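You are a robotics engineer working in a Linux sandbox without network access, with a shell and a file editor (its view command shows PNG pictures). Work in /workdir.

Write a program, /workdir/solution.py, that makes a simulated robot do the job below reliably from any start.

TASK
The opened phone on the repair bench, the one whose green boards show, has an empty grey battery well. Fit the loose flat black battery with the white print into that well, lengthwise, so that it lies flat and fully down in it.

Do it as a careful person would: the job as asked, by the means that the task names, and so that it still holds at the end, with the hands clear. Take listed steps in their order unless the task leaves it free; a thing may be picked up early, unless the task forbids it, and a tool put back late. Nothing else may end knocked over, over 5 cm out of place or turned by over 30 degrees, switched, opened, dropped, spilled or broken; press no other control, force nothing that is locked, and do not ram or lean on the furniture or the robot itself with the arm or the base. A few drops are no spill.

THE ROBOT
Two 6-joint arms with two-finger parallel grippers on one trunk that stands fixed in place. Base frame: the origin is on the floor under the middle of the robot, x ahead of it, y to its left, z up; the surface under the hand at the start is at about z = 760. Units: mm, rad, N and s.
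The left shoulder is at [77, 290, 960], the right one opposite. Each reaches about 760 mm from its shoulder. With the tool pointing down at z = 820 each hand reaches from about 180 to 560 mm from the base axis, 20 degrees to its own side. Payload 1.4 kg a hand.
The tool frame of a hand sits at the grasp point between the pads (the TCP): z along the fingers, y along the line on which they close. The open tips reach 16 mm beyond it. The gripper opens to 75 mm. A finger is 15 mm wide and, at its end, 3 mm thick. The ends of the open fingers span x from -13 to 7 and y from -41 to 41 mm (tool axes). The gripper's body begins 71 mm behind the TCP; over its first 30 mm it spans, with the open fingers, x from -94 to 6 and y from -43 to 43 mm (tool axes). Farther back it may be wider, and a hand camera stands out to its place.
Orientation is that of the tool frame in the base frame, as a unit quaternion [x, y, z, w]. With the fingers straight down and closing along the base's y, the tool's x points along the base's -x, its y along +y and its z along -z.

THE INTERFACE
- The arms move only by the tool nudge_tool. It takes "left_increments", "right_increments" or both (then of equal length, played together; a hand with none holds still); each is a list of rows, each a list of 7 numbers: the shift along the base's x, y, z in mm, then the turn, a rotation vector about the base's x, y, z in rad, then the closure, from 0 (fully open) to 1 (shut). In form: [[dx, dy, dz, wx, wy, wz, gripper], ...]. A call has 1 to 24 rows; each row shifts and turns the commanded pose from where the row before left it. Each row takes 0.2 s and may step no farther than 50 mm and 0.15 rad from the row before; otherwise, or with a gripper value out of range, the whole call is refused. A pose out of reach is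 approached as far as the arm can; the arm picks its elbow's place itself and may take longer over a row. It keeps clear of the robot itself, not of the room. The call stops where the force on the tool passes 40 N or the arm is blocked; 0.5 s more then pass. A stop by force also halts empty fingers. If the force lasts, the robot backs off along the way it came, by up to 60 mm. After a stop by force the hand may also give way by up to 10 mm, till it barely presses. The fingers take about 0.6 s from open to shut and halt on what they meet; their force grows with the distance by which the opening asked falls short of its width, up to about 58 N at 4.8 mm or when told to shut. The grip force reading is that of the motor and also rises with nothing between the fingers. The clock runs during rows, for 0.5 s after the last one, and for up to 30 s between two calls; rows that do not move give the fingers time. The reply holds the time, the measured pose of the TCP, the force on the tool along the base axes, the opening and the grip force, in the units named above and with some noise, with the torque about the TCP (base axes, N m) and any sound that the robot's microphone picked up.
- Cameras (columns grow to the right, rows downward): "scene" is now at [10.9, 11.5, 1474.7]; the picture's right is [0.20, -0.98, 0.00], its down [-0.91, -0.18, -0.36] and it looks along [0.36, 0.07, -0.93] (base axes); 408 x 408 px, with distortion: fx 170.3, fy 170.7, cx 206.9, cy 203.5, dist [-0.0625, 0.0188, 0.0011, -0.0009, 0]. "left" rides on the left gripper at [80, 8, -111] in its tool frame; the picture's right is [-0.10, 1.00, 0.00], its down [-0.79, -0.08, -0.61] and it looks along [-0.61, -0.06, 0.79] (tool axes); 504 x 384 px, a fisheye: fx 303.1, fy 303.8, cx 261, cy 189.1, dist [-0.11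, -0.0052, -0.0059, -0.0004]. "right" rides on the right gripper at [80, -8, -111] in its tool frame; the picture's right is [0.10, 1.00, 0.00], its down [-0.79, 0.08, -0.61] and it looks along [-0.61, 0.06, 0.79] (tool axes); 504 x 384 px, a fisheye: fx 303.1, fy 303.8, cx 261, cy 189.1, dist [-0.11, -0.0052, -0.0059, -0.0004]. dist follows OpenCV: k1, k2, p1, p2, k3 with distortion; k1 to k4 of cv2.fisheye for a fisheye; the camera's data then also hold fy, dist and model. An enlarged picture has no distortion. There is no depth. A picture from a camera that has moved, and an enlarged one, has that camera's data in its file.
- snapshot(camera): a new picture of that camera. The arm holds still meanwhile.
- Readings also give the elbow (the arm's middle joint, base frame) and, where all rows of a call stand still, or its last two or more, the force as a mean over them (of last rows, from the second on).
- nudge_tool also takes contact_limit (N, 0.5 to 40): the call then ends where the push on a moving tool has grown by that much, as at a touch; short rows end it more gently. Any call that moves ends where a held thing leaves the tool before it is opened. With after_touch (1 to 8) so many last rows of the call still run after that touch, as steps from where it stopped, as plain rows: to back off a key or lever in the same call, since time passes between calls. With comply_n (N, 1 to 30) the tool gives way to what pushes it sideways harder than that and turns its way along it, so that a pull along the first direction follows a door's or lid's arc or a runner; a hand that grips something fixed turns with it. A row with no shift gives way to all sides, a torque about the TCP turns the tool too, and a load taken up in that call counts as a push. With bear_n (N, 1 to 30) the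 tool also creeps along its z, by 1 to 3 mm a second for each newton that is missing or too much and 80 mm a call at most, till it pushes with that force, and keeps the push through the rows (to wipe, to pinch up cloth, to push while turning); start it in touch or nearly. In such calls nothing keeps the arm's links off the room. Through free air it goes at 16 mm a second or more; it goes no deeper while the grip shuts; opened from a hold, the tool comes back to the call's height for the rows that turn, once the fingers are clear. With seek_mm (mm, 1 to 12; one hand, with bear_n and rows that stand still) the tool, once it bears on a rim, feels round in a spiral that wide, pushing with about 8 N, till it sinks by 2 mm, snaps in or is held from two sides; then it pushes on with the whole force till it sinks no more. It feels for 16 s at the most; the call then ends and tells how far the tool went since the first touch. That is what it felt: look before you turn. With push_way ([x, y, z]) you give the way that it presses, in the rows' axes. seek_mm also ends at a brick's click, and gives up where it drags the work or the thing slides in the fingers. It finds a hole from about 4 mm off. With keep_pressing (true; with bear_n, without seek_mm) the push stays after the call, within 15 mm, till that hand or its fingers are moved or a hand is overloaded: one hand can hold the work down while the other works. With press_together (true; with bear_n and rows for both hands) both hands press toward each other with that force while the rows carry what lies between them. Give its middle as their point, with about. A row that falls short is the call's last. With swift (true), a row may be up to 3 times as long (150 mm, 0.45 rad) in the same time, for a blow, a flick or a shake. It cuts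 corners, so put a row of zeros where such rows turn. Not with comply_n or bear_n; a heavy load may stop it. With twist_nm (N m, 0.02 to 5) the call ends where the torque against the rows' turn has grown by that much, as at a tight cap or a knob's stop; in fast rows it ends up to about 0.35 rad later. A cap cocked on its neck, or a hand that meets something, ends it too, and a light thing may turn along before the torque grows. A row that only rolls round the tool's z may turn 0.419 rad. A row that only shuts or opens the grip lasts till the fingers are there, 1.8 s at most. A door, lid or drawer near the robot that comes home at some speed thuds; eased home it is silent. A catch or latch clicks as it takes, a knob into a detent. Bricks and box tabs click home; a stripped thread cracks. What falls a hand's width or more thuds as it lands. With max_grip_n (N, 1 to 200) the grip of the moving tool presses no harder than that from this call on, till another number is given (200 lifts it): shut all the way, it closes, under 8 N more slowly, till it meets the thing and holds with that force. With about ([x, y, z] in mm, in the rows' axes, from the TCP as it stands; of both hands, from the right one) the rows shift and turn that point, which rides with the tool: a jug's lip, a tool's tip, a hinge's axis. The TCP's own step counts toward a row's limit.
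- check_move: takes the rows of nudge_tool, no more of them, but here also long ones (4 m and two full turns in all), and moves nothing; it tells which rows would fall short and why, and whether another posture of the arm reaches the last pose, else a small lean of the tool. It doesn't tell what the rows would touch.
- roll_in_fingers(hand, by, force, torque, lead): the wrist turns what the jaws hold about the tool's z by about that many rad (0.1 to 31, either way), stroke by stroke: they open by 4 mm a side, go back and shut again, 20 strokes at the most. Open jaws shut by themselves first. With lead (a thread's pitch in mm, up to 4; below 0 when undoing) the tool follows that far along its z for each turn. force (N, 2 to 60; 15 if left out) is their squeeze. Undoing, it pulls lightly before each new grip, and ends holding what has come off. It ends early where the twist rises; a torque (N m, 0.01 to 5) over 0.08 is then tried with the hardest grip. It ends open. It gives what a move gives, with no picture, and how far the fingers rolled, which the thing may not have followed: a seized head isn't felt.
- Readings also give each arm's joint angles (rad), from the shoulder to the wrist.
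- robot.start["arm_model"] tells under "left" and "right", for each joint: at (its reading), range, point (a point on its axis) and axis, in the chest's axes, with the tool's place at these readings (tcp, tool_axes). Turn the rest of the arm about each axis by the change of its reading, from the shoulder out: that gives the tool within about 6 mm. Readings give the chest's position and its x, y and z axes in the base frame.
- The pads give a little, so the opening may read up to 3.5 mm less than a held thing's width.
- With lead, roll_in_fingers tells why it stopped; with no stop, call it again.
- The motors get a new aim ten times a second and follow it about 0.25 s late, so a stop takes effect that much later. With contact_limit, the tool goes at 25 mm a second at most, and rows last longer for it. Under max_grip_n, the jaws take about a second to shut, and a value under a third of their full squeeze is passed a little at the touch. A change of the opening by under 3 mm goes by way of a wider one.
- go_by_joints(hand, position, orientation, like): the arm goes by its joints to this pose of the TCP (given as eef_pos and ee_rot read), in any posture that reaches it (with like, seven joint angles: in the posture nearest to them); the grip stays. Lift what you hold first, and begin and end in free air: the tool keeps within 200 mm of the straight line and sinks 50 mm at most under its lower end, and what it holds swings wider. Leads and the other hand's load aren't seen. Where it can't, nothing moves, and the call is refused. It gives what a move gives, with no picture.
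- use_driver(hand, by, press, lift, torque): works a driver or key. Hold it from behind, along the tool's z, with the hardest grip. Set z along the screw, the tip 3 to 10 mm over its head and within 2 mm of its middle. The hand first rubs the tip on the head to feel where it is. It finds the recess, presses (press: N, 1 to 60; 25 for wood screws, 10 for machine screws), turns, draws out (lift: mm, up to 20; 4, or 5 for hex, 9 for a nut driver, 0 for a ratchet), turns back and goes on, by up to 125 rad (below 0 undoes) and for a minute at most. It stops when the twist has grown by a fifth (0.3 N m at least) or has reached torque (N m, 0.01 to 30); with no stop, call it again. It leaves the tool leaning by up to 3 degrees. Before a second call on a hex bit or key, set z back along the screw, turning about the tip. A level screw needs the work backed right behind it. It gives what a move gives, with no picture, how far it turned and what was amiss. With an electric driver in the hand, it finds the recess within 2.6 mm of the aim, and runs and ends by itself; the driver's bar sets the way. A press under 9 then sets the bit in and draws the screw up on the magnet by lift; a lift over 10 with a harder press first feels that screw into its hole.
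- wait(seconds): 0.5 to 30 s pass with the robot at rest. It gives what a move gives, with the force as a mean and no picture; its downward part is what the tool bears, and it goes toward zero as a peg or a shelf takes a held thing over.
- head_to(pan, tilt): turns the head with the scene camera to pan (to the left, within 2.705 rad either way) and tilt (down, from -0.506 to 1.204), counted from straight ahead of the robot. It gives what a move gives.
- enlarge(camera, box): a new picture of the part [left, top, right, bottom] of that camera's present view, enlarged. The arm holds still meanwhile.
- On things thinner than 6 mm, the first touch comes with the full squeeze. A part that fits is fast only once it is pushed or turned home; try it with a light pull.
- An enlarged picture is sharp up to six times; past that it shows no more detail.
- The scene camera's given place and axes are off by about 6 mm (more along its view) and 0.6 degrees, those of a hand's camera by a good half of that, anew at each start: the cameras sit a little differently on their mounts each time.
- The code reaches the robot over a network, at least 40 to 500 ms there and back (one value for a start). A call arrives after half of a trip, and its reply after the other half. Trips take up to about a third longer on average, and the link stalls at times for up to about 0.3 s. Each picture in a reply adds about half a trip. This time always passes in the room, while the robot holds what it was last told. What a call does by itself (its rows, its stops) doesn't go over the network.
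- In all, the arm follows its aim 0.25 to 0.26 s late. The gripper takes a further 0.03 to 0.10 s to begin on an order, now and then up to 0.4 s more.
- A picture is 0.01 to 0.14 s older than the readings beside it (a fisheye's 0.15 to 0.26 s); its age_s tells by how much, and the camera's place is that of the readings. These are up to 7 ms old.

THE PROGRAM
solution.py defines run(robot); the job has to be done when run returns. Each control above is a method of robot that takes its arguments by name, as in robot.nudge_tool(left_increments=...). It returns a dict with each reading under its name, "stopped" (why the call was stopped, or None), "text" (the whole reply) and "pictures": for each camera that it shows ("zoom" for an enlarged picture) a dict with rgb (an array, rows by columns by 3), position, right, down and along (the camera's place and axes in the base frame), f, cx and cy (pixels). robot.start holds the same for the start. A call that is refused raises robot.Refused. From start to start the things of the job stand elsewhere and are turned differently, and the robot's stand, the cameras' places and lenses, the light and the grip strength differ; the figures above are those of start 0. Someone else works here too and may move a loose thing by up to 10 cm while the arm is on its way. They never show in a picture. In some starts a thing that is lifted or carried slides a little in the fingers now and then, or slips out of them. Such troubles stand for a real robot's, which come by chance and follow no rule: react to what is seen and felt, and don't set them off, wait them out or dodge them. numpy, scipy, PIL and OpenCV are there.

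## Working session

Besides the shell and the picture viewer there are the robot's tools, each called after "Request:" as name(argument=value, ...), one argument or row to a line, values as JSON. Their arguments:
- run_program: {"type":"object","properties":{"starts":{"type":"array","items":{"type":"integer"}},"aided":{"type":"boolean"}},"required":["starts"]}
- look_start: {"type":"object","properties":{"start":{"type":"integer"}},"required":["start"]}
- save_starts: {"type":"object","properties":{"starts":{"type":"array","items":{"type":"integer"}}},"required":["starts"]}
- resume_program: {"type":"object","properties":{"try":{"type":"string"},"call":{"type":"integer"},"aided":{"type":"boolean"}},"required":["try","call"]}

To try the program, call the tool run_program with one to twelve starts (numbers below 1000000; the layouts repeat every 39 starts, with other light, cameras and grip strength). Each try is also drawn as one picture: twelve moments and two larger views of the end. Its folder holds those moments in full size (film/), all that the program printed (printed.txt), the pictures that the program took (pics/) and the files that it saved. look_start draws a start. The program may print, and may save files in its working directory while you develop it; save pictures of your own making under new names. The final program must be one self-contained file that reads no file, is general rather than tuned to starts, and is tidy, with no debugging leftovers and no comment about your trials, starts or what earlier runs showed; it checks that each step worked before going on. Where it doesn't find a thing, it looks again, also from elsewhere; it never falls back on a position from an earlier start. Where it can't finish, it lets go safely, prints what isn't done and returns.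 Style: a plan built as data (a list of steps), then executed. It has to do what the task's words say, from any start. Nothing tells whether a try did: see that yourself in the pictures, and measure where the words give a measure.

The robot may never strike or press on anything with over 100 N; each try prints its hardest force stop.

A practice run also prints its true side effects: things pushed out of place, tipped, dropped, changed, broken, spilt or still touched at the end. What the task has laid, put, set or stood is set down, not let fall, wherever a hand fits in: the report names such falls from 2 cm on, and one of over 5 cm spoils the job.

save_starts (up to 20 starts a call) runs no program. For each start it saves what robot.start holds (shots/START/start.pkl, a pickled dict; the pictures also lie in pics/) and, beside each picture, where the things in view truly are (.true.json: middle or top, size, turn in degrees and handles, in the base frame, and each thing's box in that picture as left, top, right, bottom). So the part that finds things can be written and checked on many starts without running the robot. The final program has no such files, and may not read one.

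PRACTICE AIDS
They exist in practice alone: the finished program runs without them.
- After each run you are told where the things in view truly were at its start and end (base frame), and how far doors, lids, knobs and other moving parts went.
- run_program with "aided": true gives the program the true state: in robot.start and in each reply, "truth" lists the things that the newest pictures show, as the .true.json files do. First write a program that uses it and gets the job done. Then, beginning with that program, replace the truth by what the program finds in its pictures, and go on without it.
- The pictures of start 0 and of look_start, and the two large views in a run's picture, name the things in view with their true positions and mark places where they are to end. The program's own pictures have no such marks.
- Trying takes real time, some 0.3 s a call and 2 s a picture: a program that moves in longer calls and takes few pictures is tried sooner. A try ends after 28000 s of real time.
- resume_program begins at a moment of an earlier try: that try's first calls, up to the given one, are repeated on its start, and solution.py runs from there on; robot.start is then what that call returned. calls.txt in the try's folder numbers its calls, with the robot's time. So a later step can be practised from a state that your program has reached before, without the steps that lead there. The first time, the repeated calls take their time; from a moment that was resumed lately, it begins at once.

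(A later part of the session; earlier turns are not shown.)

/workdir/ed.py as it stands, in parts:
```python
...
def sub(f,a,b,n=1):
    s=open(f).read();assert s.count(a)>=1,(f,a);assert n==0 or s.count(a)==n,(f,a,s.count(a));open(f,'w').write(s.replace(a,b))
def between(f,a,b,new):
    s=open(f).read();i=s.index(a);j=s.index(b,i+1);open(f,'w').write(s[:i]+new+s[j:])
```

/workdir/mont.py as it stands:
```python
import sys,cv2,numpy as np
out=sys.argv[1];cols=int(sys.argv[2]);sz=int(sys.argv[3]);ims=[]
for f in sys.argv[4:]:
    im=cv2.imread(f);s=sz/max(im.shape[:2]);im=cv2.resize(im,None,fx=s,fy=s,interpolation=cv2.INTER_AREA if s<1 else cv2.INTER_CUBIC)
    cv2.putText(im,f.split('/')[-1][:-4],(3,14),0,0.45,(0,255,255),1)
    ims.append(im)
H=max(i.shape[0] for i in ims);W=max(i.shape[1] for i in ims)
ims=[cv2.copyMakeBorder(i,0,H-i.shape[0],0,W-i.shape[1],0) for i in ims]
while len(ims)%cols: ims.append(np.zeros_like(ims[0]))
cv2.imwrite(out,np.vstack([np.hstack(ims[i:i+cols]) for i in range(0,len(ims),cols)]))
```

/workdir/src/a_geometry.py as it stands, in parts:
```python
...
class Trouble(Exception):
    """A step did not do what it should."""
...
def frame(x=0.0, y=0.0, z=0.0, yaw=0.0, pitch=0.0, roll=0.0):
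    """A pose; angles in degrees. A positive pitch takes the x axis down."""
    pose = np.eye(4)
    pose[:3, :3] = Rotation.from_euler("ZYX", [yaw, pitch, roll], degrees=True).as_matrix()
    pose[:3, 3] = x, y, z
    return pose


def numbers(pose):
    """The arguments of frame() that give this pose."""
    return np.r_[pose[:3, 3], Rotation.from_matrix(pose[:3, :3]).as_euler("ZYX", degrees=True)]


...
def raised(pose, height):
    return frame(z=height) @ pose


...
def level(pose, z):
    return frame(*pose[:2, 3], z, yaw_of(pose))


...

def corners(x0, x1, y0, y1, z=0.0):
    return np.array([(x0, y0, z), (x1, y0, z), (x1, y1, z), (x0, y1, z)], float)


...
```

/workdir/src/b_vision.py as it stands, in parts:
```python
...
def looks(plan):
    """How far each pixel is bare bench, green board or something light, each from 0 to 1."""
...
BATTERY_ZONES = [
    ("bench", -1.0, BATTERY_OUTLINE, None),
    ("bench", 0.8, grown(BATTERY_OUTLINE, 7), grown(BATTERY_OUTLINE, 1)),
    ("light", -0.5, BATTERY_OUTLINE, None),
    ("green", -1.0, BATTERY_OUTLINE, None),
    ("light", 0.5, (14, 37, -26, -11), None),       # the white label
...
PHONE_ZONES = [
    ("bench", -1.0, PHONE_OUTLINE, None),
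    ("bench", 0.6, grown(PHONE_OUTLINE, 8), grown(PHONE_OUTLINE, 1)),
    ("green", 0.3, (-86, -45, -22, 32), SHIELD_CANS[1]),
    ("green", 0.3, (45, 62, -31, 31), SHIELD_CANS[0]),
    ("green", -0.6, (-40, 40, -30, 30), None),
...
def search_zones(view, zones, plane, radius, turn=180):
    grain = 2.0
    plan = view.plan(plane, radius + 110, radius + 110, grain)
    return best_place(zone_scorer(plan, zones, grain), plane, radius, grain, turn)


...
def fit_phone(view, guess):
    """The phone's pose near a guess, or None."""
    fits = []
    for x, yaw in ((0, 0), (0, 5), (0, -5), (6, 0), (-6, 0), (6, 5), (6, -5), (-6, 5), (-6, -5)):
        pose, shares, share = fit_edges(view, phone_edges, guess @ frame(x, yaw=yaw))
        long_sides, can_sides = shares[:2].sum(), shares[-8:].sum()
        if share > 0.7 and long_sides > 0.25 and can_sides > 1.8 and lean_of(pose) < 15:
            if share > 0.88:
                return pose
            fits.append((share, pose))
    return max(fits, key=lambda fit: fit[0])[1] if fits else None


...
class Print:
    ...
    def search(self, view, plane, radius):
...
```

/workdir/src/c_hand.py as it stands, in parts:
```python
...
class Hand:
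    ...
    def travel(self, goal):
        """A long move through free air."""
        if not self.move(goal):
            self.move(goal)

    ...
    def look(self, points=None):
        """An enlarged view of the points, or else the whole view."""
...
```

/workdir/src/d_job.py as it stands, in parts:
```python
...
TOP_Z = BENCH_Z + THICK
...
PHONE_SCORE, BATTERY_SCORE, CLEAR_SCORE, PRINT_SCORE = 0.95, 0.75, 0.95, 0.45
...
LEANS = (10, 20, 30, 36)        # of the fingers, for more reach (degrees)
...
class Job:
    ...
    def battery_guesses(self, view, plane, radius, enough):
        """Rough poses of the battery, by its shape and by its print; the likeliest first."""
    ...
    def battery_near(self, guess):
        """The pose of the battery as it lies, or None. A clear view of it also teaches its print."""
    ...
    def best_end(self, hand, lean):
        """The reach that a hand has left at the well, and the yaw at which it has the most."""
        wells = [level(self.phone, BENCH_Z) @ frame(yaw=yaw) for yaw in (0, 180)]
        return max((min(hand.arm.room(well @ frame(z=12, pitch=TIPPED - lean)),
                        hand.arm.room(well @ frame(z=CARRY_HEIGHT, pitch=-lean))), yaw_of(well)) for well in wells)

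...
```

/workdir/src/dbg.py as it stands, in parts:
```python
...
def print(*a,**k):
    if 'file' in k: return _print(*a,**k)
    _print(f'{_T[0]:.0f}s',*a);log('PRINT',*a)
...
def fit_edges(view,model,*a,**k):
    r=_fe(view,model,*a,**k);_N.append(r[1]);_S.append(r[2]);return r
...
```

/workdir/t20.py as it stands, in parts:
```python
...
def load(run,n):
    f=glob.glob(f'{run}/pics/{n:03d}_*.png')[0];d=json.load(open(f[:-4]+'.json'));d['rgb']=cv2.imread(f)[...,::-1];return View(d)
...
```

```bash
cd /workdir; cat src/d_job.py
```

```text
# ---------------------------------------------------------------- the job

PARKED = {"left": frame(260, 380, 980), "right": frame(260, -380, 980)}
TOP_Z = BENCH_Z + THICK
# Where to look for the things: the middle of an area of the bench, and its radius.
AREAS = [(450, 0, 300), (450, -200, 200), (450, 200, 200), (400, 0, 200), (600, -50, 200)]
PHONE_SCORE, BATTERY_SCORE, CLEAR_SCORE, PRINT_SCORE = 0.95, 0.75, 0.95, 0.45

GRIP_N = 30
LEANS = (10, 20, 30, 36)        # of the fingers, for more reach (degrees)
CARRY_HEIGHT = 37.0
TIPPED = 11.0                   # the battery's slope as its far end goes in (degrees)
FAR_END = frame(LENGTH / 2, 0, -THICK)
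PRESS_OPENING = 40.0


class Job:
    """What is known of the bench, and the steps of the work."""

    def __init__(self, robot):
        self.robot = robot
        self.hands = [Hand(robot, side) for side in PARKED]
        self.hand = self.hands[-1]
        self.phone = self.battery = self.print = self.free = None
        self.print_worth = -np.inf  # how good the view was that the print was taken from
        self.hold = None            # the battery's pose in the hand, while it is gripped
        self.picked_at = None
        self.hemmed_in = False      # something beside the battery keeps the fingers up
        self.tried = Counter()      # how often each hand and lean was used for a grasp
        self.margin = 16.0          # of reach, in mm, that a planned pose must leave

    # ------------------------------------------------------------ seeing

    def overviews(self):
        """Views of the bench, from the head and then from the hands, each with the area it covers."""
        for x, y, radius in AREAS:
            plane = frame(x, y, TOP_Z)
            self.robot.head_to(pan=float(np.arctan2(y, x)), tilt=1.05)
            whole = View(self.robot.snapshot(camera="scene")["pictures"]["scene"])
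            box = whole.box_round(around(plane, 0.85 * radius, 1.1 * radius))
            yield View(self.robot.enlarge(camera="scene", box=box)["pictures"]["zoom"]), plane, radius
        for hand, y in zip(self.hands, (100, -100)):
            self.use(hand)
            hand.travel(frame(400, y, 930))
            plane = frame(480, y, TOP_Z)
            yield hand.look(), plane, 220

    def battery_guesses(self, view, plane, radius, enough):
        """Rough poses of the battery, by its shape and by its print; the likeliest first."""
        score, shaped = search_zones(view, BATTERY_ZONES, plane, radius)
        if score > CLEAR_SCORE:
            yield shaped
        if self.print:
            match, printed = self.print.search(view, plane, radius)
            if match > PRINT_SCORE:
                yield printed
        if enough < score <= CLEAR_SCORE:
            yield shaped

    def find_battery(self):
        """Searches round the battery's last place with the hand's camera, and measures it."""
        for guess in self.battery_guesses(self.hand.look(), level(self.battery, TOP_Z + 2), 130, 0.4):
            self.battery = self.battery_near(guess)
            if self.battery is not None:
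                return
        self.battery = None
        raise Trouble("the battery is not where it was")

    def battery_near(self, guess):
        """The pose of the battery as it lies, or None. A clear view of it also teaches its print."""
        view = self.hand.look(around(guess, 66, 54))
        pose, shares, _ = fit_edges(view, battery_edges, guess)
        if shares.min() > (0.6 if self.print else 0.4) and lean_of(pose) < 15 and self.fingers_on(pose)[2] > 16:
            pose, shares, _ = fit_edges(view, battery_far_edges, pose)
            sideways = max(0.0, abs(view.eye_in(pose)[1]) - WIDTH / 2)
            worth = min(shares.min(), 0.9) - 0.005 * sideways
            if worth >= self.print_worth:
                self.print, self.print_worth = Print(view, pose), worth
                return pose
        return self.print and self.print.find(view, guess)

    def see_battery(self):
        pose = self.battery_near(self.battery)
        if pose is None:
            raise Trouble("the battery does not show where it was")
        self.battery = pose

    def in_front(self):
        """The solids that may hide parts of the phone."""
        battery = [apply(self.battery, corners(*grown(BATTERY_OUTLINE, 1), z)) for z in (0.5, -THICK)]
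        return [np.concatenate(battery), *self.hand.fingers()]

    def find_phone(self):
        """Searches round the phone's last place with the hand's camera."""
        plane = level(self.phone, BENCH_Z + 8)
        self.see_at_fingers()
        view = self.hand.look().without(self.in_front())
        for radius, turn in ((35, 18), (130, 42), (130, 180)):
            rough = search_zones(view, PHONE_ZONES, plane, radius, turn)[1]
            self.phone = fit_phone(self.look_at_phone(rough).without(self.in_front()), raised(rough, -5))
            if self.phone is not None:
                return
        raise Trouble("the phone is not where it was")

    def look_at_phone(self, pose):
        return self.hand.look(apply(pose, corners(*grown(PHONE_OUTLINE, 16))))

    def see_both(self):
        """Measures the phone and the battery over it in one view."""
        view = self.look_at_phone(self.phone)
        self.follow_battery(view)
        pose = fit_phone(view.without(self.in_front()), self.phone)
        if pose is None:
            return self.find_phone()
        self.phone = pose

    def follow_battery(self, view):
        pose = self.print.find(view, self.battery_now())
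        if pose is None:
            raise Trouble("the battery's print does not show")
        self.battery = pose
        if self.holding():
            self.hold = inv(self.hand.pose) @ pose
            along, across = self.fingers_on(pose)[:2]
            if not self.jaws_full() or abs(along) > 25 or abs(across) > 4 or self.tips_height() > -0.3:
                raise Trouble("the battery is not well in the grip")

    def see_at_fingers(self):
        self.follow_battery(self.hand.look(around(self.battery_now(), 66, 56)))

    # ------------------------------------------------------------ where things stand

    def battery_now(self):
        return self.hand.pose @ self.hold if self.holding() else self.battery

    def ahead(self, pose):
        """A battery's or well's pose, with x the way that the hand faces."""
        return facing(pose, yaw_of(self.hand.pose))

    def fingers_on(self, battery):
        return numbers(inv(self.ahead(battery)) @ self.hand.pose)

    def tips_height(self):
        """Of the fingertips' lowest corners over the battery's face."""
        return apply(inv(self.battery) @ self.hand.pose, [(TIP_CORNER_X, 0, 0), (-TIP_CORNER_X, 0, 0)])[:, 2].min()

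    def lean(self):
        return -self.fingers_on(self.battery)[4]

    def in_well(self, part=np.eye(4)):
        """The pose of the battery, or of a part of it, in the well."""
        well = self.ahead(self.phone)
        return numbers(inv(well) @ facing(self.battery, yaw_of(well)) @ part)

    def hand_for(self, battery):
        """The hand's pose that puts the held battery at a pose."""
        return battery @ inv(facing(self.hold, 0))

    def always(self):
        return True

    def lost(self):
        return self.phone is None or self.battery is None

    def holding(self):
        return self.hold is not None

    def jaws_full(self):
        return WIDTH - 5 < self.hand.opening < WIDTH + 2

    def loose(self):
        x, y, _, yaw = self.in_well()[:4]
        return not self.holding() and not (abs(x) < 50 and abs(y) < 20 and abs(yaw) < 20)

    def hard_to_grip(self):
        return self.loose() and (self.hemmed_in or self.best_grasp(self.battery) is None)

    def hand_away(self):
        return apart(self.hand.pose, self.phone) > 70

    def in_wrong_hand(self):
        return self.holding() and self.best_end(self.hand, self.lean())[0] < self.margin

    def seated(self):
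        x, y = self.in_well()[:2]
        heights = apply(inv(self.phone), around(self.battery, LENGTH / 2, WIDTH / 2))[:, 2]
        return abs(x) < 2.5 and abs(y) < 3.8 and heights.max() < FLOOR_Z + THICK + 2

    # ------------------------------------------------------------ reach

    def best_end(self, hand, lean):
        """The reach that a hand has left at the well, and the yaw at which it has the most."""
        wells = [level(self.phone, BENCH_Z) @ frame(yaw=yaw) for yaw in (0, 180)]
        return max((min(hand.arm.room(well @ frame(z=12, pitch=TIPPED - lean)),
                        hand.arm.room(well @ frame(z=CARRY_HEIGHT, pitch=-lean))), yaw_of(well)) for well in wells)

    @staticmethod
    def room_at(hand, battery, lean):
        return min(hand.arm.room(level(battery, BENCH_Z + z) @ frame(pitch=-lean)) for z in (0, CARRY_HEIGHT))

    def best_grasp(self, battery):
        """A hand, yaw and lean that reach the battery, and if possible the well too; or None."""
        choices = []
        for hand in self.hands:
            for lean in LEANS:
                room, yaw = max((self.room_at(hand, battery @ frame(yaw=turn), lean), yaw_of(battery) + turn)
                                for turn in (0, 180))
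                if room >= self.margin:
                    direct = self.best_end(hand, lean)[0] >= self.margin + 4
                    merit = 50 * direct + min(room, self.margin + 20) - 0.8 * lean - 6 * self.tried[hand.side, lean]
                    choices.append((merit, hand, yaw, lean))
        return max(choices, key=lambda choice: choice[0])[1:] if choices else None

    def require_reach(self, pose):
        if self.hand.arm.room(pose) < 3:
            self.margin += 8
            raise Trouble("the hand does not reach")

    def free_places(self):
        """Places on the bench with space for the battery and the fingers, each with its clearance."""
        places = np.array([(x, y, TOP_Z) for x in range(240, 620, 12) for y in range(-300, 300, 12)])
        beyond = np.abs(apply(inv(self.phone), places)[:, :2] - [np.mean(PHONE_OUTLINE[:2]), 0])
        beyond -= [np.ptp(PHONE_OUTLINE[:2]) / 2, PHONE_OUTLINE[3]]
        clear = np.minimum(self.free.at(places), norm(np.maximum(beyond, 0), axis=1))
        return places[clear > 45], clear[clear > 45]

    # ------------------------------------------------------------ moves shared by the steps

    def park(self, hand):
        if hand.pose[2, 3] < BENCH_Z + 40:
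            hand.rise(40)
        if norm(step_between(hand.pose, PARKED[hand.side])[:3]) > 40:
            hand.travel(PARKED[hand.side])

    def use(self, hand):
        for other in self.hands:
            if other is not hand:
                self.park(other)
        self.hand = hand

    def press_fingers(self, on):
        """Sets the half-open fingertips on the battery, at a pose given in its own frame."""
        self.hand.set_jaws(PRESS_OPENING, rows=3)
        for height in (12, 6):
            self.hand.move(self.ahead(self.battery) @ frame(z=height) @ on, stride=6)
            self.see_at_fingers()
        self.hand.move(self.ahead(self.battery) @ frame(z=-2) @ on, stride=4, free=False)
        for _ in range(5):
            self.see_at_fingers()
            touching = self.tips_height() < 2.2
            self.hand.push(self.battery, [0, 0, -3])
            if touching:
                return
        raise Trouble("the fingertips do not get down on the battery")

    def set_down(self, place):
        """Lowers the held battery at a pose till it bears, and lets go."""
        self.hand.travel(self.hand_for(raised(place, CARRY_HEIGHT)))
        self.hand.move(self.hand_for(raised(place, 8)), stride=6)
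        for _ in range(8):
            before = self.hand.pose[2, 3]
            self.hand.push(place, [0, 0, -5])
            if before - self.hand.pose[2, 3] < 1.5 and self.hand.pose[2, 3] < place[2, 3] + 11:
                break
        self.let_go()

    def let_go(self):
        self.battery, self.hold = self.hand.pose @ self.hold, None
        self.hand.set_jaws(WIDTH + 6, rows=3)
        self.hand.rise(14)
        self.hand.set_jaws(FULL_OPENING)

    # ------------------------------------------------------------ the steps

    def survey(self):
        for hand in self.hands:
            self.park(hand)
        for view, plane, radius in self.overviews():
            if self.phone is None:
                score, pose = search_zones(view, PHONE_ZONES, raised(plane, 2), radius)
                self.phone = level(pose, BENCH_Z) if score > PHONE_SCORE else None
            if self.battery is None:
                self.battery = next(self.battery_guesses(view, plane, radius, BATTERY_SCORE), None)
            if not self.lost():
                self.free = FreeBench(view, plane, self.battery)
                return
        raise Trouble("the phone is not to be seen" if self.phone is None else "the battery is not to be seen")

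    def draw_near(self):
        """Slides the battery over the bench, under the fingertips, to where it can be gripped."""
        def reach_pose(hand, lean):
            return frame(*self.battery[:3, 3], hand.arm.bearing(self.battery), -lean)

        hand = max(self.hands, key=lambda hand: hand.arm.room(reach_pose(hand, LEANS[-1])))
        lean = next((lean for lean in LEANS[1:] if hand.arm.room(reach_pose(hand, lean)) > self.margin + 15), 42)
        self.use(hand)
        hand.hover(reach_pose(hand, 0) @ frame(x=-50, z=45, pitch=-lean))
        self.find_battery()
        start = self.battery[:3, 3]
        places, clear = self.free_places()
        tightest = np.min([self.free.at(start + share * (places - start)) for share in (0.3, 0.5, 0.7)], 0)
        costs = norm(places - start, axis=1) + 4 * np.maximum(60 - np.minimum(clear, tightest), 0)
        goals = (frame(*place, yaw_of(self.battery)) for place in places[np.argsort(costs)])
        goal = next((goal for goal in goals if max(self.room_at(hand, goal @ frame(yaw=turn), 20)
                                                   for turn in (0, 180)) > self.margin + 15), None)
        if goal is None:
            raise Trouble("there is no free place within reach")
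        on = frame(yaw=wrapped(hand.arm.bearing(self.battery) - yaw_of(self.ahead(self.battery))), pitch=-lean)
        self.require_reach(self.ahead(self.battery) @ on)
        self.press_fingers(on)
        for _ in range(14):
            way = np.r_[goal[:2, 3] - self.battery[:2, 3], 0]
            if norm(way) < 8 or norm(self.fingers_on(self.battery)[:2]) > 14:
                break
            before = hand.pose
            hand.push(np.eye(4), way * min(1, 15 / norm(way)))
            self.battery = hand.pose @ inv(before) @ self.battery
            self.see_at_fingers()
        hand.rise(40)
        hand.set_jaws(FULL_OPENING)
        self.hemmed_in = False
        if self.hard_to_grip():
            raise Trouble("the battery has not come near enough")

    def pick(self):
        grasp = self.best_grasp(self.battery)
        if grasp is None:
            raise Trouble("no hand reaches the battery")
        hand, yaw, lean = grasp
        self.tried[hand.side, lean] += 1

        def over(height, back=0.0):
            return facing(self.battery, yaw) @ frame(x=-back, z=height - THICK, pitch=-lean)

        self.use(hand)
        expected = self.battery = level(self.battery, TOP_Z)
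        hand.hover(over(55, back=lean))
        self.find_battery()
        if apart(expected, self.battery) > 35 or abs(self.fingers_on(self.battery)[3]) > 25:
            raise Trouble("the battery has moved")
        while lean < LEANS[-1] and hand.arm.room(over(0)) < 12:
            lean += 2
        self.require_reach(over(0))
        for height in (25, 9):
            for _ in range(4):
                hand.move(over(height), stride=8)
                self.see_battery()
                along, across = self.fingers_on(self.battery)[:2]
                if abs(along) < 6 and abs(across) < (6 if height > 10 else 2.5):
                    break
            else:
                raise Trouble("the fingers do not line up with the battery")
        hand.move(over(-3), stride=5, free=False)
        for _ in range(4):
            self.see_at_fingers()
            height = self.tips_height()
            if height < -2.1:
                break
            hand.push(self.battery, [0, 0, -2.5])
        if height > -0.8:
            self.hemmed_in = abs(self.fingers_on(self.battery)[1]) < 5
            raise Trouble("the fingers do not get down beside the battery")
        hand.set_jaws(0, rows=8, max_grip_n=GRIP_N)
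        self.hold, self.picked_at = inv(hand.pose) @ self.battery, self.ahead(self.battery)
        self.see_at_fingers()
        hand.rise(CARRY_HEIGHT - 3)
        self.see_at_fingers()

    def pass_over(self):
        """Sets the battery down where the other hand can take it."""
        other = next(hand for hand in self.hands if hand is not self.hand)
        if self.best_end(other, LEANS[1])[0] < self.margin:
            raise Trouble("neither hand reaches the well")
        lean = self.lean()
        places, clear = self.free_places()
        costs = norm(places - self.battery[:3, 3], axis=1) + 10 * np.maximum(72 - clear, 0)
        for place in places[np.argsort(costs)]:
            pose = frame(*place, np.mean([hand.arm.bearing(frame(*place)) for hand in self.hands]))
            if min(self.room_at(self.hand, pose, lean), self.room_at(other, pose, LEANS[0])) > self.margin + 20:
                return self.set_down(pose)
        raise Trouble("there is no free place that both hands reach")

    def carry(self):
        yaw = self.best_end(self.hand, self.lean())[1]
        for _ in range(3):
            expected = facing(level(self.phone, TOP_Z + CARRY_HEIGHT), yaw)
            self.hand.travel(self.hand_for(expected @ frame(x=-12)))
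            self.find_phone()
            if apart(expected, self.phone) < 30:
                return self.require_reach(self.end_at(0, FLOOR_Z))
        raise Trouble("the phone does not stay in place")

    def end_at(self, gap, height, aside=0.0):
        """The hand's pose with the tipped battery's far end so far from the well's end wall, and so high."""
        end = self.ahead(self.phone) @ frame(WELL_LENGTH / 2 - gap, aside, height, pitch=TIPPED)
        return self.hand_for(end @ inv(FAR_END))

    def see_far_end(self):
        """The far end's gap to the end wall, its offset from the well's middle line, its height and its turn."""
        self.see_both()
        x, y, z, yaw = self.in_well(FAR_END)[:4]
        return WELL_LENGTH / 2 - x, y, z, yaw

    def lower_end(self):
        self.hand.move(self.end_at(7, 19), stride=8)
        self.see_both()
        drift = 0.0
        for _ in range(5):
            for _ in range(4):
                self.hand.move(self.end_at(7, 11), stride=5)
                gap, aside, _, yaw = self.see_far_end()
                if 3 < gap < 11 and abs(aside) < 1.5 and abs(yaw) < 1.5:
                    break
            self.hand.move(self.end_at(7, 1, -drift), stride=4, free=False)
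            for _ in range(4):
                gap, aside, height, _ = self.see_far_end()
                if height < FLOOR_Z + 1.6:
                    return
                if gap < 0.5 or abs(aside) > 2.3:
                    break
                self.hand.push(self.ahead(self.phone), [0, -aside, -2])
            drift = np.clip(drift + 0.6 * aside, -4, 4)
        raise Trouble("the battery's end does not go down into the well")

    def slide_home(self):
        gaps = [np.inf, np.inf]
        for _ in range(12):
            gap, aside, height, _ = self.see_far_end()
            if gap < -2 or abs(aside) > 5:
                raise Trouble("the battery's end has left the well")
            if height < FLOOR_Z + 2 and (gap < 1.2 or gap < 2.2 and gaps[-2] - gap < 0.4):
                return
            gaps.append(gap)
            sink = 1.5 if height > FLOOR_Z + 1 else 0
            self.hand.push(self.ahead(self.phone), [np.clip(gap + 1.5, 0, 4), -0.5 * aside, -sink])
        raise Trouble("the battery does not slide up to the end wall")

    def return_to_well(self):
        (_, yaw), hand = max(((self.best_end(hand, LEANS[1]), hand) for hand in self.hands), key=lambda pair: pair[0])
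        self.use(hand)
        hand.hover(facing(level(self.phone, BENCH_Z + 50), yaw) @ frame(pitch=-LEANS[0]))
        self.find_battery()
        self.find_phone()

    def seat(self):
        """If the battery rests on an edge of the well, eases it over under the fingertips."""
        for _ in range(3):
            self.see_both()
            if self.seated():
                return
            if self.loose():
                raise Trouble("the battery lies beside the well")
            self.press_fingers(frame(pitch=-LEANS[0]))
            for _ in range(12):
                self.see_both()
                if self.seated() or norm(self.fingers_on(self.battery)[:2]) > 9:
                    break
                x, y, _, yaw = self.in_well()[:4]
                off = np.array([x, y, 0])
                shift = -off * np.clip(norm(off), 2, 5) / (norm(off) + 1e-9)
                self.hand.push(self.ahead(self.phone), shift, -np.clip(yaw, -3, 3))
            self.hand.rise(16)
            self.hand.set_jaws(FULL_OPENING)
        self.see_both()
        if not self.seated():
            raise Trouble("the battery does not go down flat")

    def withdraw(self):
        self.hand.rise(25)
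        self.see_both()
        if not self.seated():
            raise Trouble("the battery has come up again")
        self.retreat()

    def retreat(self):
        self.park(self.hand)

    def recover(self):
        """Lets go safely, rises, and looks where the battery is now."""
        hand = self.hand
        if self.holding() and self.jaws_full():
            hand.rise(max(0, TOP_Z + CARRY_HEIGHT - hand.pose[2, 3]))
            self.set_down(self.picked_at)
        elif self.holding():
            self.battery, self.hold = level(hand.pose @ self.hold, TOP_Z), None
        hand.set_jaws(FULL_OPENING, rows=3)
        if hand.pose[2, 3] < BENCH_Z + 55:
            hand.rise(BENCH_Z + 55 - hand.pose[2, 3])
        if self.battery is not None and apart(hand.pose, self.battery) < 150:
            self.find_battery()


# What is done, how, and when it is needed.
PLAN = [
    ("find the phone and the battery", Job.survey, Job.lost),
    ("slide the battery to where it can be gripped", Job.draw_near, Job.hard_to_grip),
    ("pick up the battery", Job.pick, Job.loose),
    ("set the battery down for the other hand", Job.pass_over, Job.in_wrong_hand),
    ("pick up the battery with the other hand", Job.pick, Job.loose),
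    ("carry the battery over the well", Job.carry, Job.holding),
    ("lower the battery's far end into the well", Job.lower_end, Job.holding),
    ("slide the battery up to the end wall", Job.slide_home, Job.holding),
    ("let the battery down", Job.let_go, Job.holding),
    ("bring a hand over the well", Job.return_to_well, Job.hand_away),
    ("get the battery flat and fully down", Job.seat, Job.always),
    ("take the hand away", Job.withdraw, Job.always),
]
RECOVERY = [("let go and look again", Job.recover, Job.always)]
RETREAT = [("take the hand away", Job.retreat, Job.always)]
TRIES = 8   # for each step


def execute(job, steps):
    """Runs the steps that are needed, up to the first that fails. Gives that one's task, or None."""
    for task, action, needed in steps:
        try:
            if needed(job):
                action(job)
        except (Trouble, job.robot.Refused, ValueError, cv2.error) as trouble:
            print(f"Could not {task}: {trouble}.")
            return task
    return None


def run(robot):
    job, failures = Job(robot), Counter()
    while (undone := execute(job, PLAN)) is not None:
        failures[undone] += 1
        for _ in range(3):
            if execute(job, RECOVERY) is None:
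                break
        if failures[undone] == TRIES:
            execute(job, RETREAT)
            print(f"Not done: the battery is not fitted; could not {undone}.")
            return
    print("Done: the battery lies flat in the well.")
```

```bash
cd /workdir; cat t20.py t21.py t22.py ed.py build.sh src/dbg.py; ls runs | tail -8; ls runs/031_start52 runs/031_start52/pics; cat runs/031_start52/log.txt | head -80
```

```text
import json,glob,sys,numpy as np,cv2
from solution import *
np.set_printoptions(precision=2,suppress=True,linewidth=200)
def load(run,n):
    f=glob.glob(f'{run}/pics/{n:03d}_*.png')[0];d=json.load(open(f[:-4]+'.json'));d['rgb']=cv2.imread(f)[...,::-1];return View(d)
if __name__=='__main__':
    run='runs/021_start155'
    g=frame(527,-166,TOP_Z,118)
    g=search_zones(load(run,13),BATTERY_ZONES,level(g,TOP_Z+2),130)[1]
    prints=[]
    for n in (16,19,23):
        v=load(run,n);p,sh,_=fit_edges(v,battery_edges,g);g=p
        print(n,numbers(p),sh,[numbers(inv(p)@q.track(v,p)) for q in prints])
        prints.append(Print(v,p))
        cv2.imwrite(f'/tmp/plan{n}.png',v.plan(p,48,37,0.125)[...,::-1])
    v=load(run,81)
    ph=search_zones(v,PHONE_ZONES,frame(409,30,BENCH_Z+8,135),35,18)[1];ph=raised(ph,-5)
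    for n in (81,86,90,1001,1007,1009):
        v=load(run,n)
        if n==1001: ph=raised(search_zones(v,PHONE_ZONES,frame(409,30,BENCH_Z+8,135),35,18)[1],-5)
        b=prints[0].find(v,ph@frame(z=5.2))
        sol=np.concatenate([apply(b,corners(*grown(BATTERY_OUTLINE,1),z)) for z in (0.5,-THICK)])
        ph2=fit_phone(v.without([sol]),ph)
        if ph2 is None: print(n,None);continue
        ph=ph2
        for q in prints:
            b2=q.find(v,b);print(n,numbers(inv(ph)@facing(b2,yaw_of(ph))),apply(inv(ph),around(b2,LENGTH/2,WIDTH/2))[:,2])
import json,glob,sys,pickle,numpy as np,cv2,os
from multiprocessing import Pool
from solution import *
def load(f):
    d=json.load(open(f[:-4]+'.json'));d['rgb']=cv2.imread(f)[...,::-1];return View(d)
def aim(v,z):
    h,w=v.rgb.shape[:2];r=v.camera[:3,:3]@np.r_[(np.array([w/2,h/2])-v.centre)/v.focal,1];return v.camera[:3,3]+r*(z-v.camera[2,3])/r[2]
def one(run):
    fs=sorted(glob.glob(run+'/pics/*_zoom.png'),key=lambda f:int(os.path.basename(f).split('_')[0]))
    learn=[];g=None
    for f in fs[1:14]:
        v=load(f)
        if v.camera[2,3]>1100: continue
        best=None
        for z in (763,757,769):
            s,p=search_zones(v,BATTERY_ZONES,frame(*aim(v,z)),40)
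            if s>0.4:
                p,sh,_=fit_edges(v,battery_edges,p)
                if sh.min()>0.4 and lean_of(p)<15 and (best is None or sh.sum()>best[0]): best=(sh.sum(),p)
        if best: learn.append((f,best[1],v.camera[2,3]-best[1][2,3]))
        if len(learn)>=4: break
    if not learn: return None
    q=Print(load(learn[-1][0]),learn[-1][1]);ends=[]
    for f in fs[-2:]:
        v=load(f);b=q.find(v,frame(*aim(v,765)),45)
        if b is None: continue
        sol=np.concatenate([apply(b,corners(*grown(BATTERY_OUTLINE,1),z)) for z in (0.5,-THICK)])
        for yaw in (0,180):
            ph=fit_phone(v.without([sol]),b@frame(z=-5.2,yaw=yaw))
            if ph is not None: ends.append((f,b,ph));break
    return run,learn,ends
if __name__=='__main__':
    runs=[r for r in sorted(glob.glob('runs/0*')) if r[5:8] in('016','017','019','020','021','022')]
    out=[o for o in Pool(os.cpu_count()).map(one,runs) if o]
    pickle.dump(out,open('/tmp/tpl.pkl','wb'))
    for r,l,e in out: print(r,[round(x[2]) for x in l],len(e))
import pickle,sys,numpy as np,cv2
import solution as S
from solution import *
from t21 import load
from multiprocessing import Pool
np.set_printoptions(precision=2,suppress=True,linewidth=200)
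D=pickle.load(open('/tmp/tpl.pkl','rb'))
def chroma(v,c):
    w=copy.copy(v);r,g,b=np.moveaxis(v.rgb,-1,0);w.rgb=np.stack([0*r,0*r,300*(b-r)/(b+r+c)],-1).astype(np.float32);return w
def model(lo,hi,gx=0,gy=0):
    return lambda eye,fine:list(outline_edges((-LENGTH/2-gx,LENGTH/2+gx,-WIDTH/2-gy,WIDTH/2+gy),lo,hi,4,eye))
def mixed(v,c):
    w=copy.copy(v);r,g,b=np.moveaxis(v.rgb,-1,0);w.rgb=np.stack([r,300*(b-r)/(b+r+c),b],-1).astype(np.float32);return w
HUE=np.float32([0,1,0])
def three(eye,fine):
    e=battery_edges(eye,fine)
    if fine: del e[1 if eye[0]>0 else 3]
    return e
def feet(lo):
    def m(eye,fine):
        return [(p,o,HUE if p[0,2]<-1 else c) for p,o,c in outline_edges(BATTERY_OUTLINE,lo,-0.4,4,eye)]
    return m
def feet3(lo):
    def m(eye,fine):
        e=feet(lo)(eye,fine)
        if fine: del e[1 if eye[0]>0 else 3]
        return e
    return m
METHODS={'three':lambda v,g:fit_edges(v,three,g),
 'f60':lambda v,g:fit_edges(mixed(v,60),feet(-2.9),g),
 'f120':lambda v,g:fit_edges(mixed(v,120),feet(-2.9),g),
 'f120h':lambda v,g:fit_edges(mixed(v,120),feet(-2.3),g),
 'f120-3':lambda v,g:fit_edges(mixed(v,120),feet3(-2.6),g),
}
def one(item):
    run,learn,ends=item;out=[]
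    E=[(load(f),b,ph) for f,b,ph in ends[-1:]]
    for f,g,h in learn:
        v=load(f)
        for m,fn in METHODS.items():
            p,sh,_=fn(v,g);q=Print(v,p)
            for w,b,ph in E:
                b2=q.find(w,b)
                if b2 is None: continue
                rel=inv(ph)@b2;n=numbers(inv(facing(ph,yaw_of(b2)))@b2)
                out.append((run,f,m,h,sh.min(),n,apply(rel,corners(*BATTERY_OUTLINE))[:,2].max()))
    return out
if __name__=='__main__':
    R=sum(Pool(2).map(one,D),[]);pickle.dump(R,open('/tmp/res.pkl','wb'))
    for m in METHODS:
        r=[x for x in R if x[2]==m];N=np.array([x[5] for x in r]);H=np.array([x[6] for x in r])
        print(m,len(r),'mean',N.mean(0),'sd',N.std(0),'top',np.percentile(H,[10,50,90,97,100]),'|pitch|',np.percentile(abs(N[:,4]),[50,90,97,100]),'share',np.percentile([x[4] for x in r],[3,10,25,50]))
A,B,C,D,G='src/a_geometry.py','src/b_vision.py','src/c_hand.py','src/d_job.py','src/dbg.py'
def sub(f,a,b,n=1):
    s=open(f).read();assert s.count(a)>=1,(f,a);assert n==0 or s.count(a)==n,(f,a,s.count(a));open(f,'w').write(s.replace(a,b))
def between(f,a,b,new):
    s=open(f).read();i=s.index(a);j=s.index(b,i+1);open(f,'w').write(s[:i]+new+s[j:])
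#!/bin/sh
cd /workdir && cat src/a_geometry.py src/b_vision.py src/c_hand.py src/d_job.py "$@" > solution.py && python -m py_compile solution.py


import functools,time
np.set_printoptions(precision=1,suppress=True,linewidth=220)
_LOG=open('log.txt','w');_T=[0.0];_N=[0];_S=[0]
def log(*a):
    print(f'{_T[0]:6.1f}',*a,file=_LOG,flush=True)
_print=print
def print(*a,**k):
    if 'file' in k: return _print(*a,**k)
    _print(f'{_T[0]:.0f}s',*a);log('PRINT',*a)
_read=Hand.read
def _r(self,reply):
    _T[0]=reply['time_s']
    extra=[l for l in reply['text'].split('\n') if not l.startswith(('left_','right_','time_s','chest','head pan','left joints','right joints','stops so far'))]
    if extra and _T[0]>0 or reply.get('stopped'): log('   !!',reply.get('stopped'),[e[:200] for e in extra])
    _read(self,reply);self.force=np.array(reply[self.side+'_wrist_force'])
Hand.read=_r
def _wrap(cls,name,after=None,before=None):
    f=getattr(cls,name)
    @functools.wraps(f)
    def g(*a,**k):
        if before: before(*a,**k)
        r=f(*a,**k)
        if after: after(r,*a,**k)
        return r
    setattr(cls,name,g);return g
_fe=fit_edges
def fit_edges(view,model,*a,**k):
    r=_fe(view,model,*a,**k);_N.append(r[1]);_S.append(r[2]);return r
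_sz=search_zones
def search_zones(view,zones,plane,radius,*a):
    r=_sz(view,zones,plane,radius,*a);log('  search','phone' if zones is PHONE_ZONES else 'battery',radius,round(r[0],2),numbers(r[1])[[0,1,3]]);return r
_wrap(Print,'search',lambda r,s,v,p,radius:log('  printsearch',radius,round(r[0],2),numbers(r[1])[[0,1,3]]))
_wrap(Job,'battery_near',lambda r,j,g:log('  B',*((None,) if r is None else (numbers(r),'tips',j.fingers_on(r))),_N[-1]))
_wrap(Job,'see_at_fingers',lambda r,j:log('  b',numbers(j.battery),'tips',j.fingers_on(j.battery),'open',j.hand.opening,'F',j.hand.force))
_fp=fit_phone
def fit_phone(view,guess):
    n=len(_S);r=_fp(view,guess);s=np.array(_S[n:])
    if r is None or len(s)>1:
        log('  phonefit',r is not None,[round(float(x),2) for x in s],_N[n+int(np.argmax(s))])
        np.savez_compressed(f'fit_{_T[0]:05.0f}_{n}.npz',rgb=view.rgb.astype(np.float16),camera=view.camera,focal=view.focal,centre=view.centre,guess=guess)
    return r
def _both(r,j):
    W=j.ahead(j.phone)[:3,:3].T
    log('  P',numbers(j.phone)[:4],'E',j.in_well(FAR_END),'B',j.in_well()[:3],'tips',j.fingers_on(j.battery)[[0,1,2,4]],'F',W@j.hand.force,'lead',W@(j.hand.order-j.hand.pose)[:3,3],round(_S[-1],2))
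_wrap(Job,'see_both',_both)
_wrap(Job,'best_grasp',lambda r,j,b:log('  grasp',r and (r[0].side,round(r[1]),r[2],round(j.room_at(r[0],facing(b,r[1]),r[2])),round(j.best_end(r[0],r[2])[0]))))
_wrap(Hand,'calibrate',lambda r,h:not h.calibrated and log('  uncalibrated',list(h.tip_rays)))
_wrap(Hand,'push',None,lambda h,ax,s,t=0:log('    push',np.array(s,float),round(t,1)))
def _step(t,a):
    def g(j):
        log('STEP',t);return a(j)
    return g
PLAN=[(t,_step(t,a),n) for t,a,n in PLAN]
_wrap(Job,'recover',None,lambda j:log('RECOVER'))
_look=Hand.look
def _lk(self,points=None):
    t=_T[0];b=self.pose;v=_look(self,points);d=norm(step_between(b,self.pose)[:3])
    if d>1.0: log('  drift',round(d,1),'waited',round(_T[0]-t,1),self.joints.round(2).tolist())
    return v
Hand.look=_lk
_send=Hand.send
def _sd(self,orders,**k):
    r=_send(self,orders,**k)
    if self.joints[2]<0.85: log('  elbow',round(self.joints[2],2))
    return r
Hand.send=_sd
_rise=Hand.rise
def _rs(self,h):
    z=self.pose[2,3];_rise(self,h);log('  rise',round(h),round(self.pose[2,3]-z,1))
Hand.rise=_rs
029_start85
030_start119
030_start155
030_start40
030_start52
030_start57
030_start67
031_start52
runs/031_start52:
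calls.txt
film
film.png
log.txt
pics
printed.txt
solution.py

runs/031_start52/pics:
000_left.json
000_left.png
000_right.json
000_right.png
000_scene.json
000_scene.png
005_scene.json
005_scene.png
006_zoom.json
006_zoom.png
010_zoom.json
010_zoom.png
013_right.json
013_right.png
016_zoom.json
016_zoom.png
   0.0 STEP find the phone and the battery
   5.8   search phone 300 1.48 [440.  58. 135.]
   5.8   search battery 300 1.07 [ 604. -104.  -45.]
   5.8   grasp None
   5.8 STEP slide the battery to where it can be gripped
  18.6   search battery 130 0.6 [609.7 -72.9  57. ]
  20.4   B None [0. 1. 1. 1.]
  20.4 PRINT Could not slide the battery to where it can be gripped: the battery is not where it was.
  23.2   rise 7 1.6
  27.8 PRINT Not done: the battery is not fitted; could not slide the battery to where it can be gripped.
```

```bash
cd /workdir; ./build.sh; cat > t23.py <<'E'
from t20 import *
run='runs/031_start52'
v=load(run,13); print(numbers(v.camera), v.rgb.shape)
g=frame(604,-104,TOP_Z+2,-45)
ims=[]
for dz in (-10,-5,0,5,10,15):
    p=raised(g,dz)
    s,q=search_zones(v,BATTERY_ZONES,p,130); s2,q2=search_zones(v,BATTERY_ZONES,p,40,18)
    print(dz,round(s,2),numbers(q)[[0,1,3]],round(s2,2),numbers(q2)[[0,1,3]])
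plan=v.plan(g,150,150,0.5)
cv2.imwrite('/tmp/plan.png',plan[...,::-1])
L=looks(plan)
cv2.imwrite('/tmp/looks.png',255*np.stack([L['bench'],L['green'],L['light']],-1))
E
python t23.py; python mont.py /tmp/m.png 2 600 runs/031_start52/pics/013_right.png runs/031_start52/pics/016_zoom.png /tmp/plan.png /tmp/looks.png
```

```text
[ 432.3  -176.1   865.6   114.38    3.3   106.39] (384, 504, 3)
-10 0.6 [630.87 -57.33  52.5 ] 0.36 [632.28 -75.72 -33.  ]
-5 0.65 [622.38 -62.99  52.5 ] 0.52 [640.77 -89.86 -37.5 ]
0 0.63 [613.9  -68.64  54.  ] 0.53 [632.28 -92.69 -37.5 ]
5 0.6 [604.   -75.72  57.  ] 0.55 [630.87 -85.62 -45.  ]
10 0.64 [608.24 -94.1  -39.  ] 0.65 [608.24 -94.1  -39.  ]
15 0.82 [601.17 -95.51 -39.  ] 0.82 [601.17 -95.51 -39.  ][ WARN:0@3.210] global loadsave.cpp:1063 imwrite_ Unsupported depth image for selected encoder is fallbacked to CV_8U.
```

View /tmp/m.png

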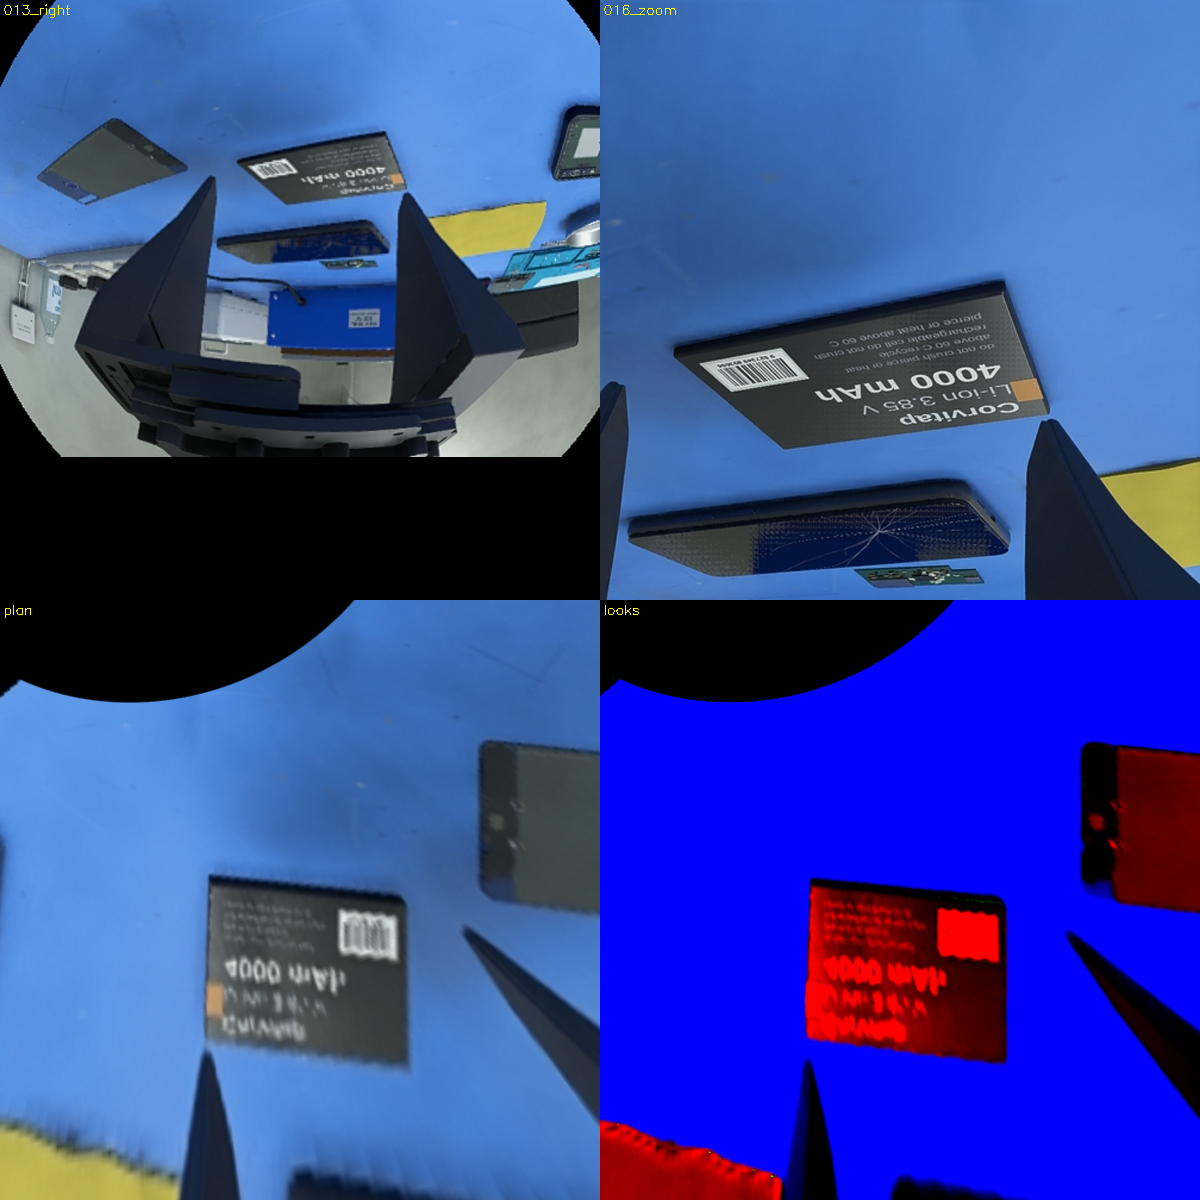

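```bash
cd /workdir; cat > e.py <<'E'
from ed import *
between(D,'    def battery_guesses(','    def battery_near(','''    def battery_guesses(self, view, planes, radius, enough):
        """Rough poses of the battery on any of the planes, by its shape and by its print; the likeliest first."""
        score, shaped = best(search_zones(view, BATTERY_ZONES, plane, radius) for plane in planes)
        if score > CLEAR_SCORE:
            yield shaped
        if self.print:
            match, printed = best(self.print.search(view, plane, radius) for plane in planes)
            if match > PRINT_SCORE:
                yield printed
        if enough < score <= CLEAR_SCORE:
            yield shaped

    def find_battery(self):
        """Searches round the battery's last place with the hand's camera, then from higher up, and measures it."""
        planes = [level(self.battery, TOP_Z + sag) for sag in SAGS]
        self.battery = None
        for second_look in (False, True):
            if second_look:
                self.hand.travel(raised(self.hand.pose, 35))
            for guess in self.battery_guesses(self.hand.look(), planes, 130, 0.4):
                self.battery = self.battery_near(guess)
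                if self.battery is not None:
                    return
        raise Trouble("the battery is not where it was")

''')
sub(D,'next(self.battery_guesses(view, plane, radius, BATTERY_SCORE), None)','next(self.battery_guesses(view, [plane], radius, BATTERY_SCORE), None)')
sub(D,'''PHONE_SCORE, BATTERY_SCORE''','''SAGS = (-7, 2, 11, 20)          # by how much a hand may be lower than it is read
PHONE_SCORE, BATTERY_SCORE''')
sub(A,'''def corners(x0''','''def best(choices):
    """Of tuples that each begin with a merit, the one with the most."""
    return max(choices, key=lambda choice: choice[0])


def corners(x0''')
sub(B,'max(fits, key=lambda fit: fit[0])[1]','best(fits)[1]')
sub(D,'max(choices, key=lambda choice: choice[0])[1:]','best(choices)[1:]')
sub(D,'max(((self.best_end(hand, LEANS[1]), hand) for hand in self.hands), key=lambda pair: pair[0])','best((self.best_end(hand, LEANS[1]), hand) for hand in self.hands)')
E
python e.py; grep -n "best\b" src/b_vision.py src/d_job.py src/c_hand.py | grep -v "best(" 
```

```text
src/b_vision.py:106:    """The best score, and its pose, within a radius and a turn (degrees) of a plane's pose."""
src/b_vision.py:325:                _, best, _, (x, y) = cv2.minMaxLoc(scores)
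src/b_vision.py:326:                if best > 0.55 and 0 < min(x, y) and max(x, y) < 2 * reach:
```

```bash
cd /workdir; cat > e.py <<'E'
from ed import *
sub(B,'_, best, _, (x, y)','_, peak, _, (x, y)')
sub(B,'if best > 0.55','if peak > 0.55')
sub(D,'''        for radius, turn in ((35, 18), (130, 42), (130, 180)):
            rough = search_zones(view, PHONE_ZONES, plane, radius, turn)[1]
''','''        for radius, turn, sags in ((35, 18, [0]), (130, 42, [0]), (130, 180, SAGS)):
            rough = best(search_zones(view, PHONE_ZONES, raised(plane, sag), radius, turn) for sag in sags)[1]
''')
E
python e.py; ./build.sh; cat > t24.py <<'E'
from t20 import *
import time
run='runs/031_start52'
v=load(run,13)
g=frame(604,-104,TOP_Z,-45)
t=time.time()
for dz in SAGS:
    s,q=search_zones(v,BATTERY_ZONES,raised(g,dz),130); print(dz,s,numbers(q),time.time()-t)
p,sh,_=fit_edges(load(run,16),battery_edges,q);print(numbers(p),sh)
E
python t24.py; ./build.sh src/dbg.py; awk 'length>120' src/[abcd]_*.py
```

```text
-7 0.6151448488235474 [629.46 -58.75 756.3   52.5    0.     0.  ] 0.4060478210449219
2 0.6291844844818115 [613.9  -68.64 765.3   54.     0.     0.  ] 0.7777214050292969
11 0.6156669855117798 [609.66 -92.69 774.3  -37.5    0.     0.  ] 1.1517126560211182
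20 0.8764256834983826 [595.51 -98.34 783.3  -39.     0.     0.  ] 1.5367002487182617
[605.11 -93.05 779.38 -42.09  -2.08   3.7 ] [1.  1.  1.  0.8]
```

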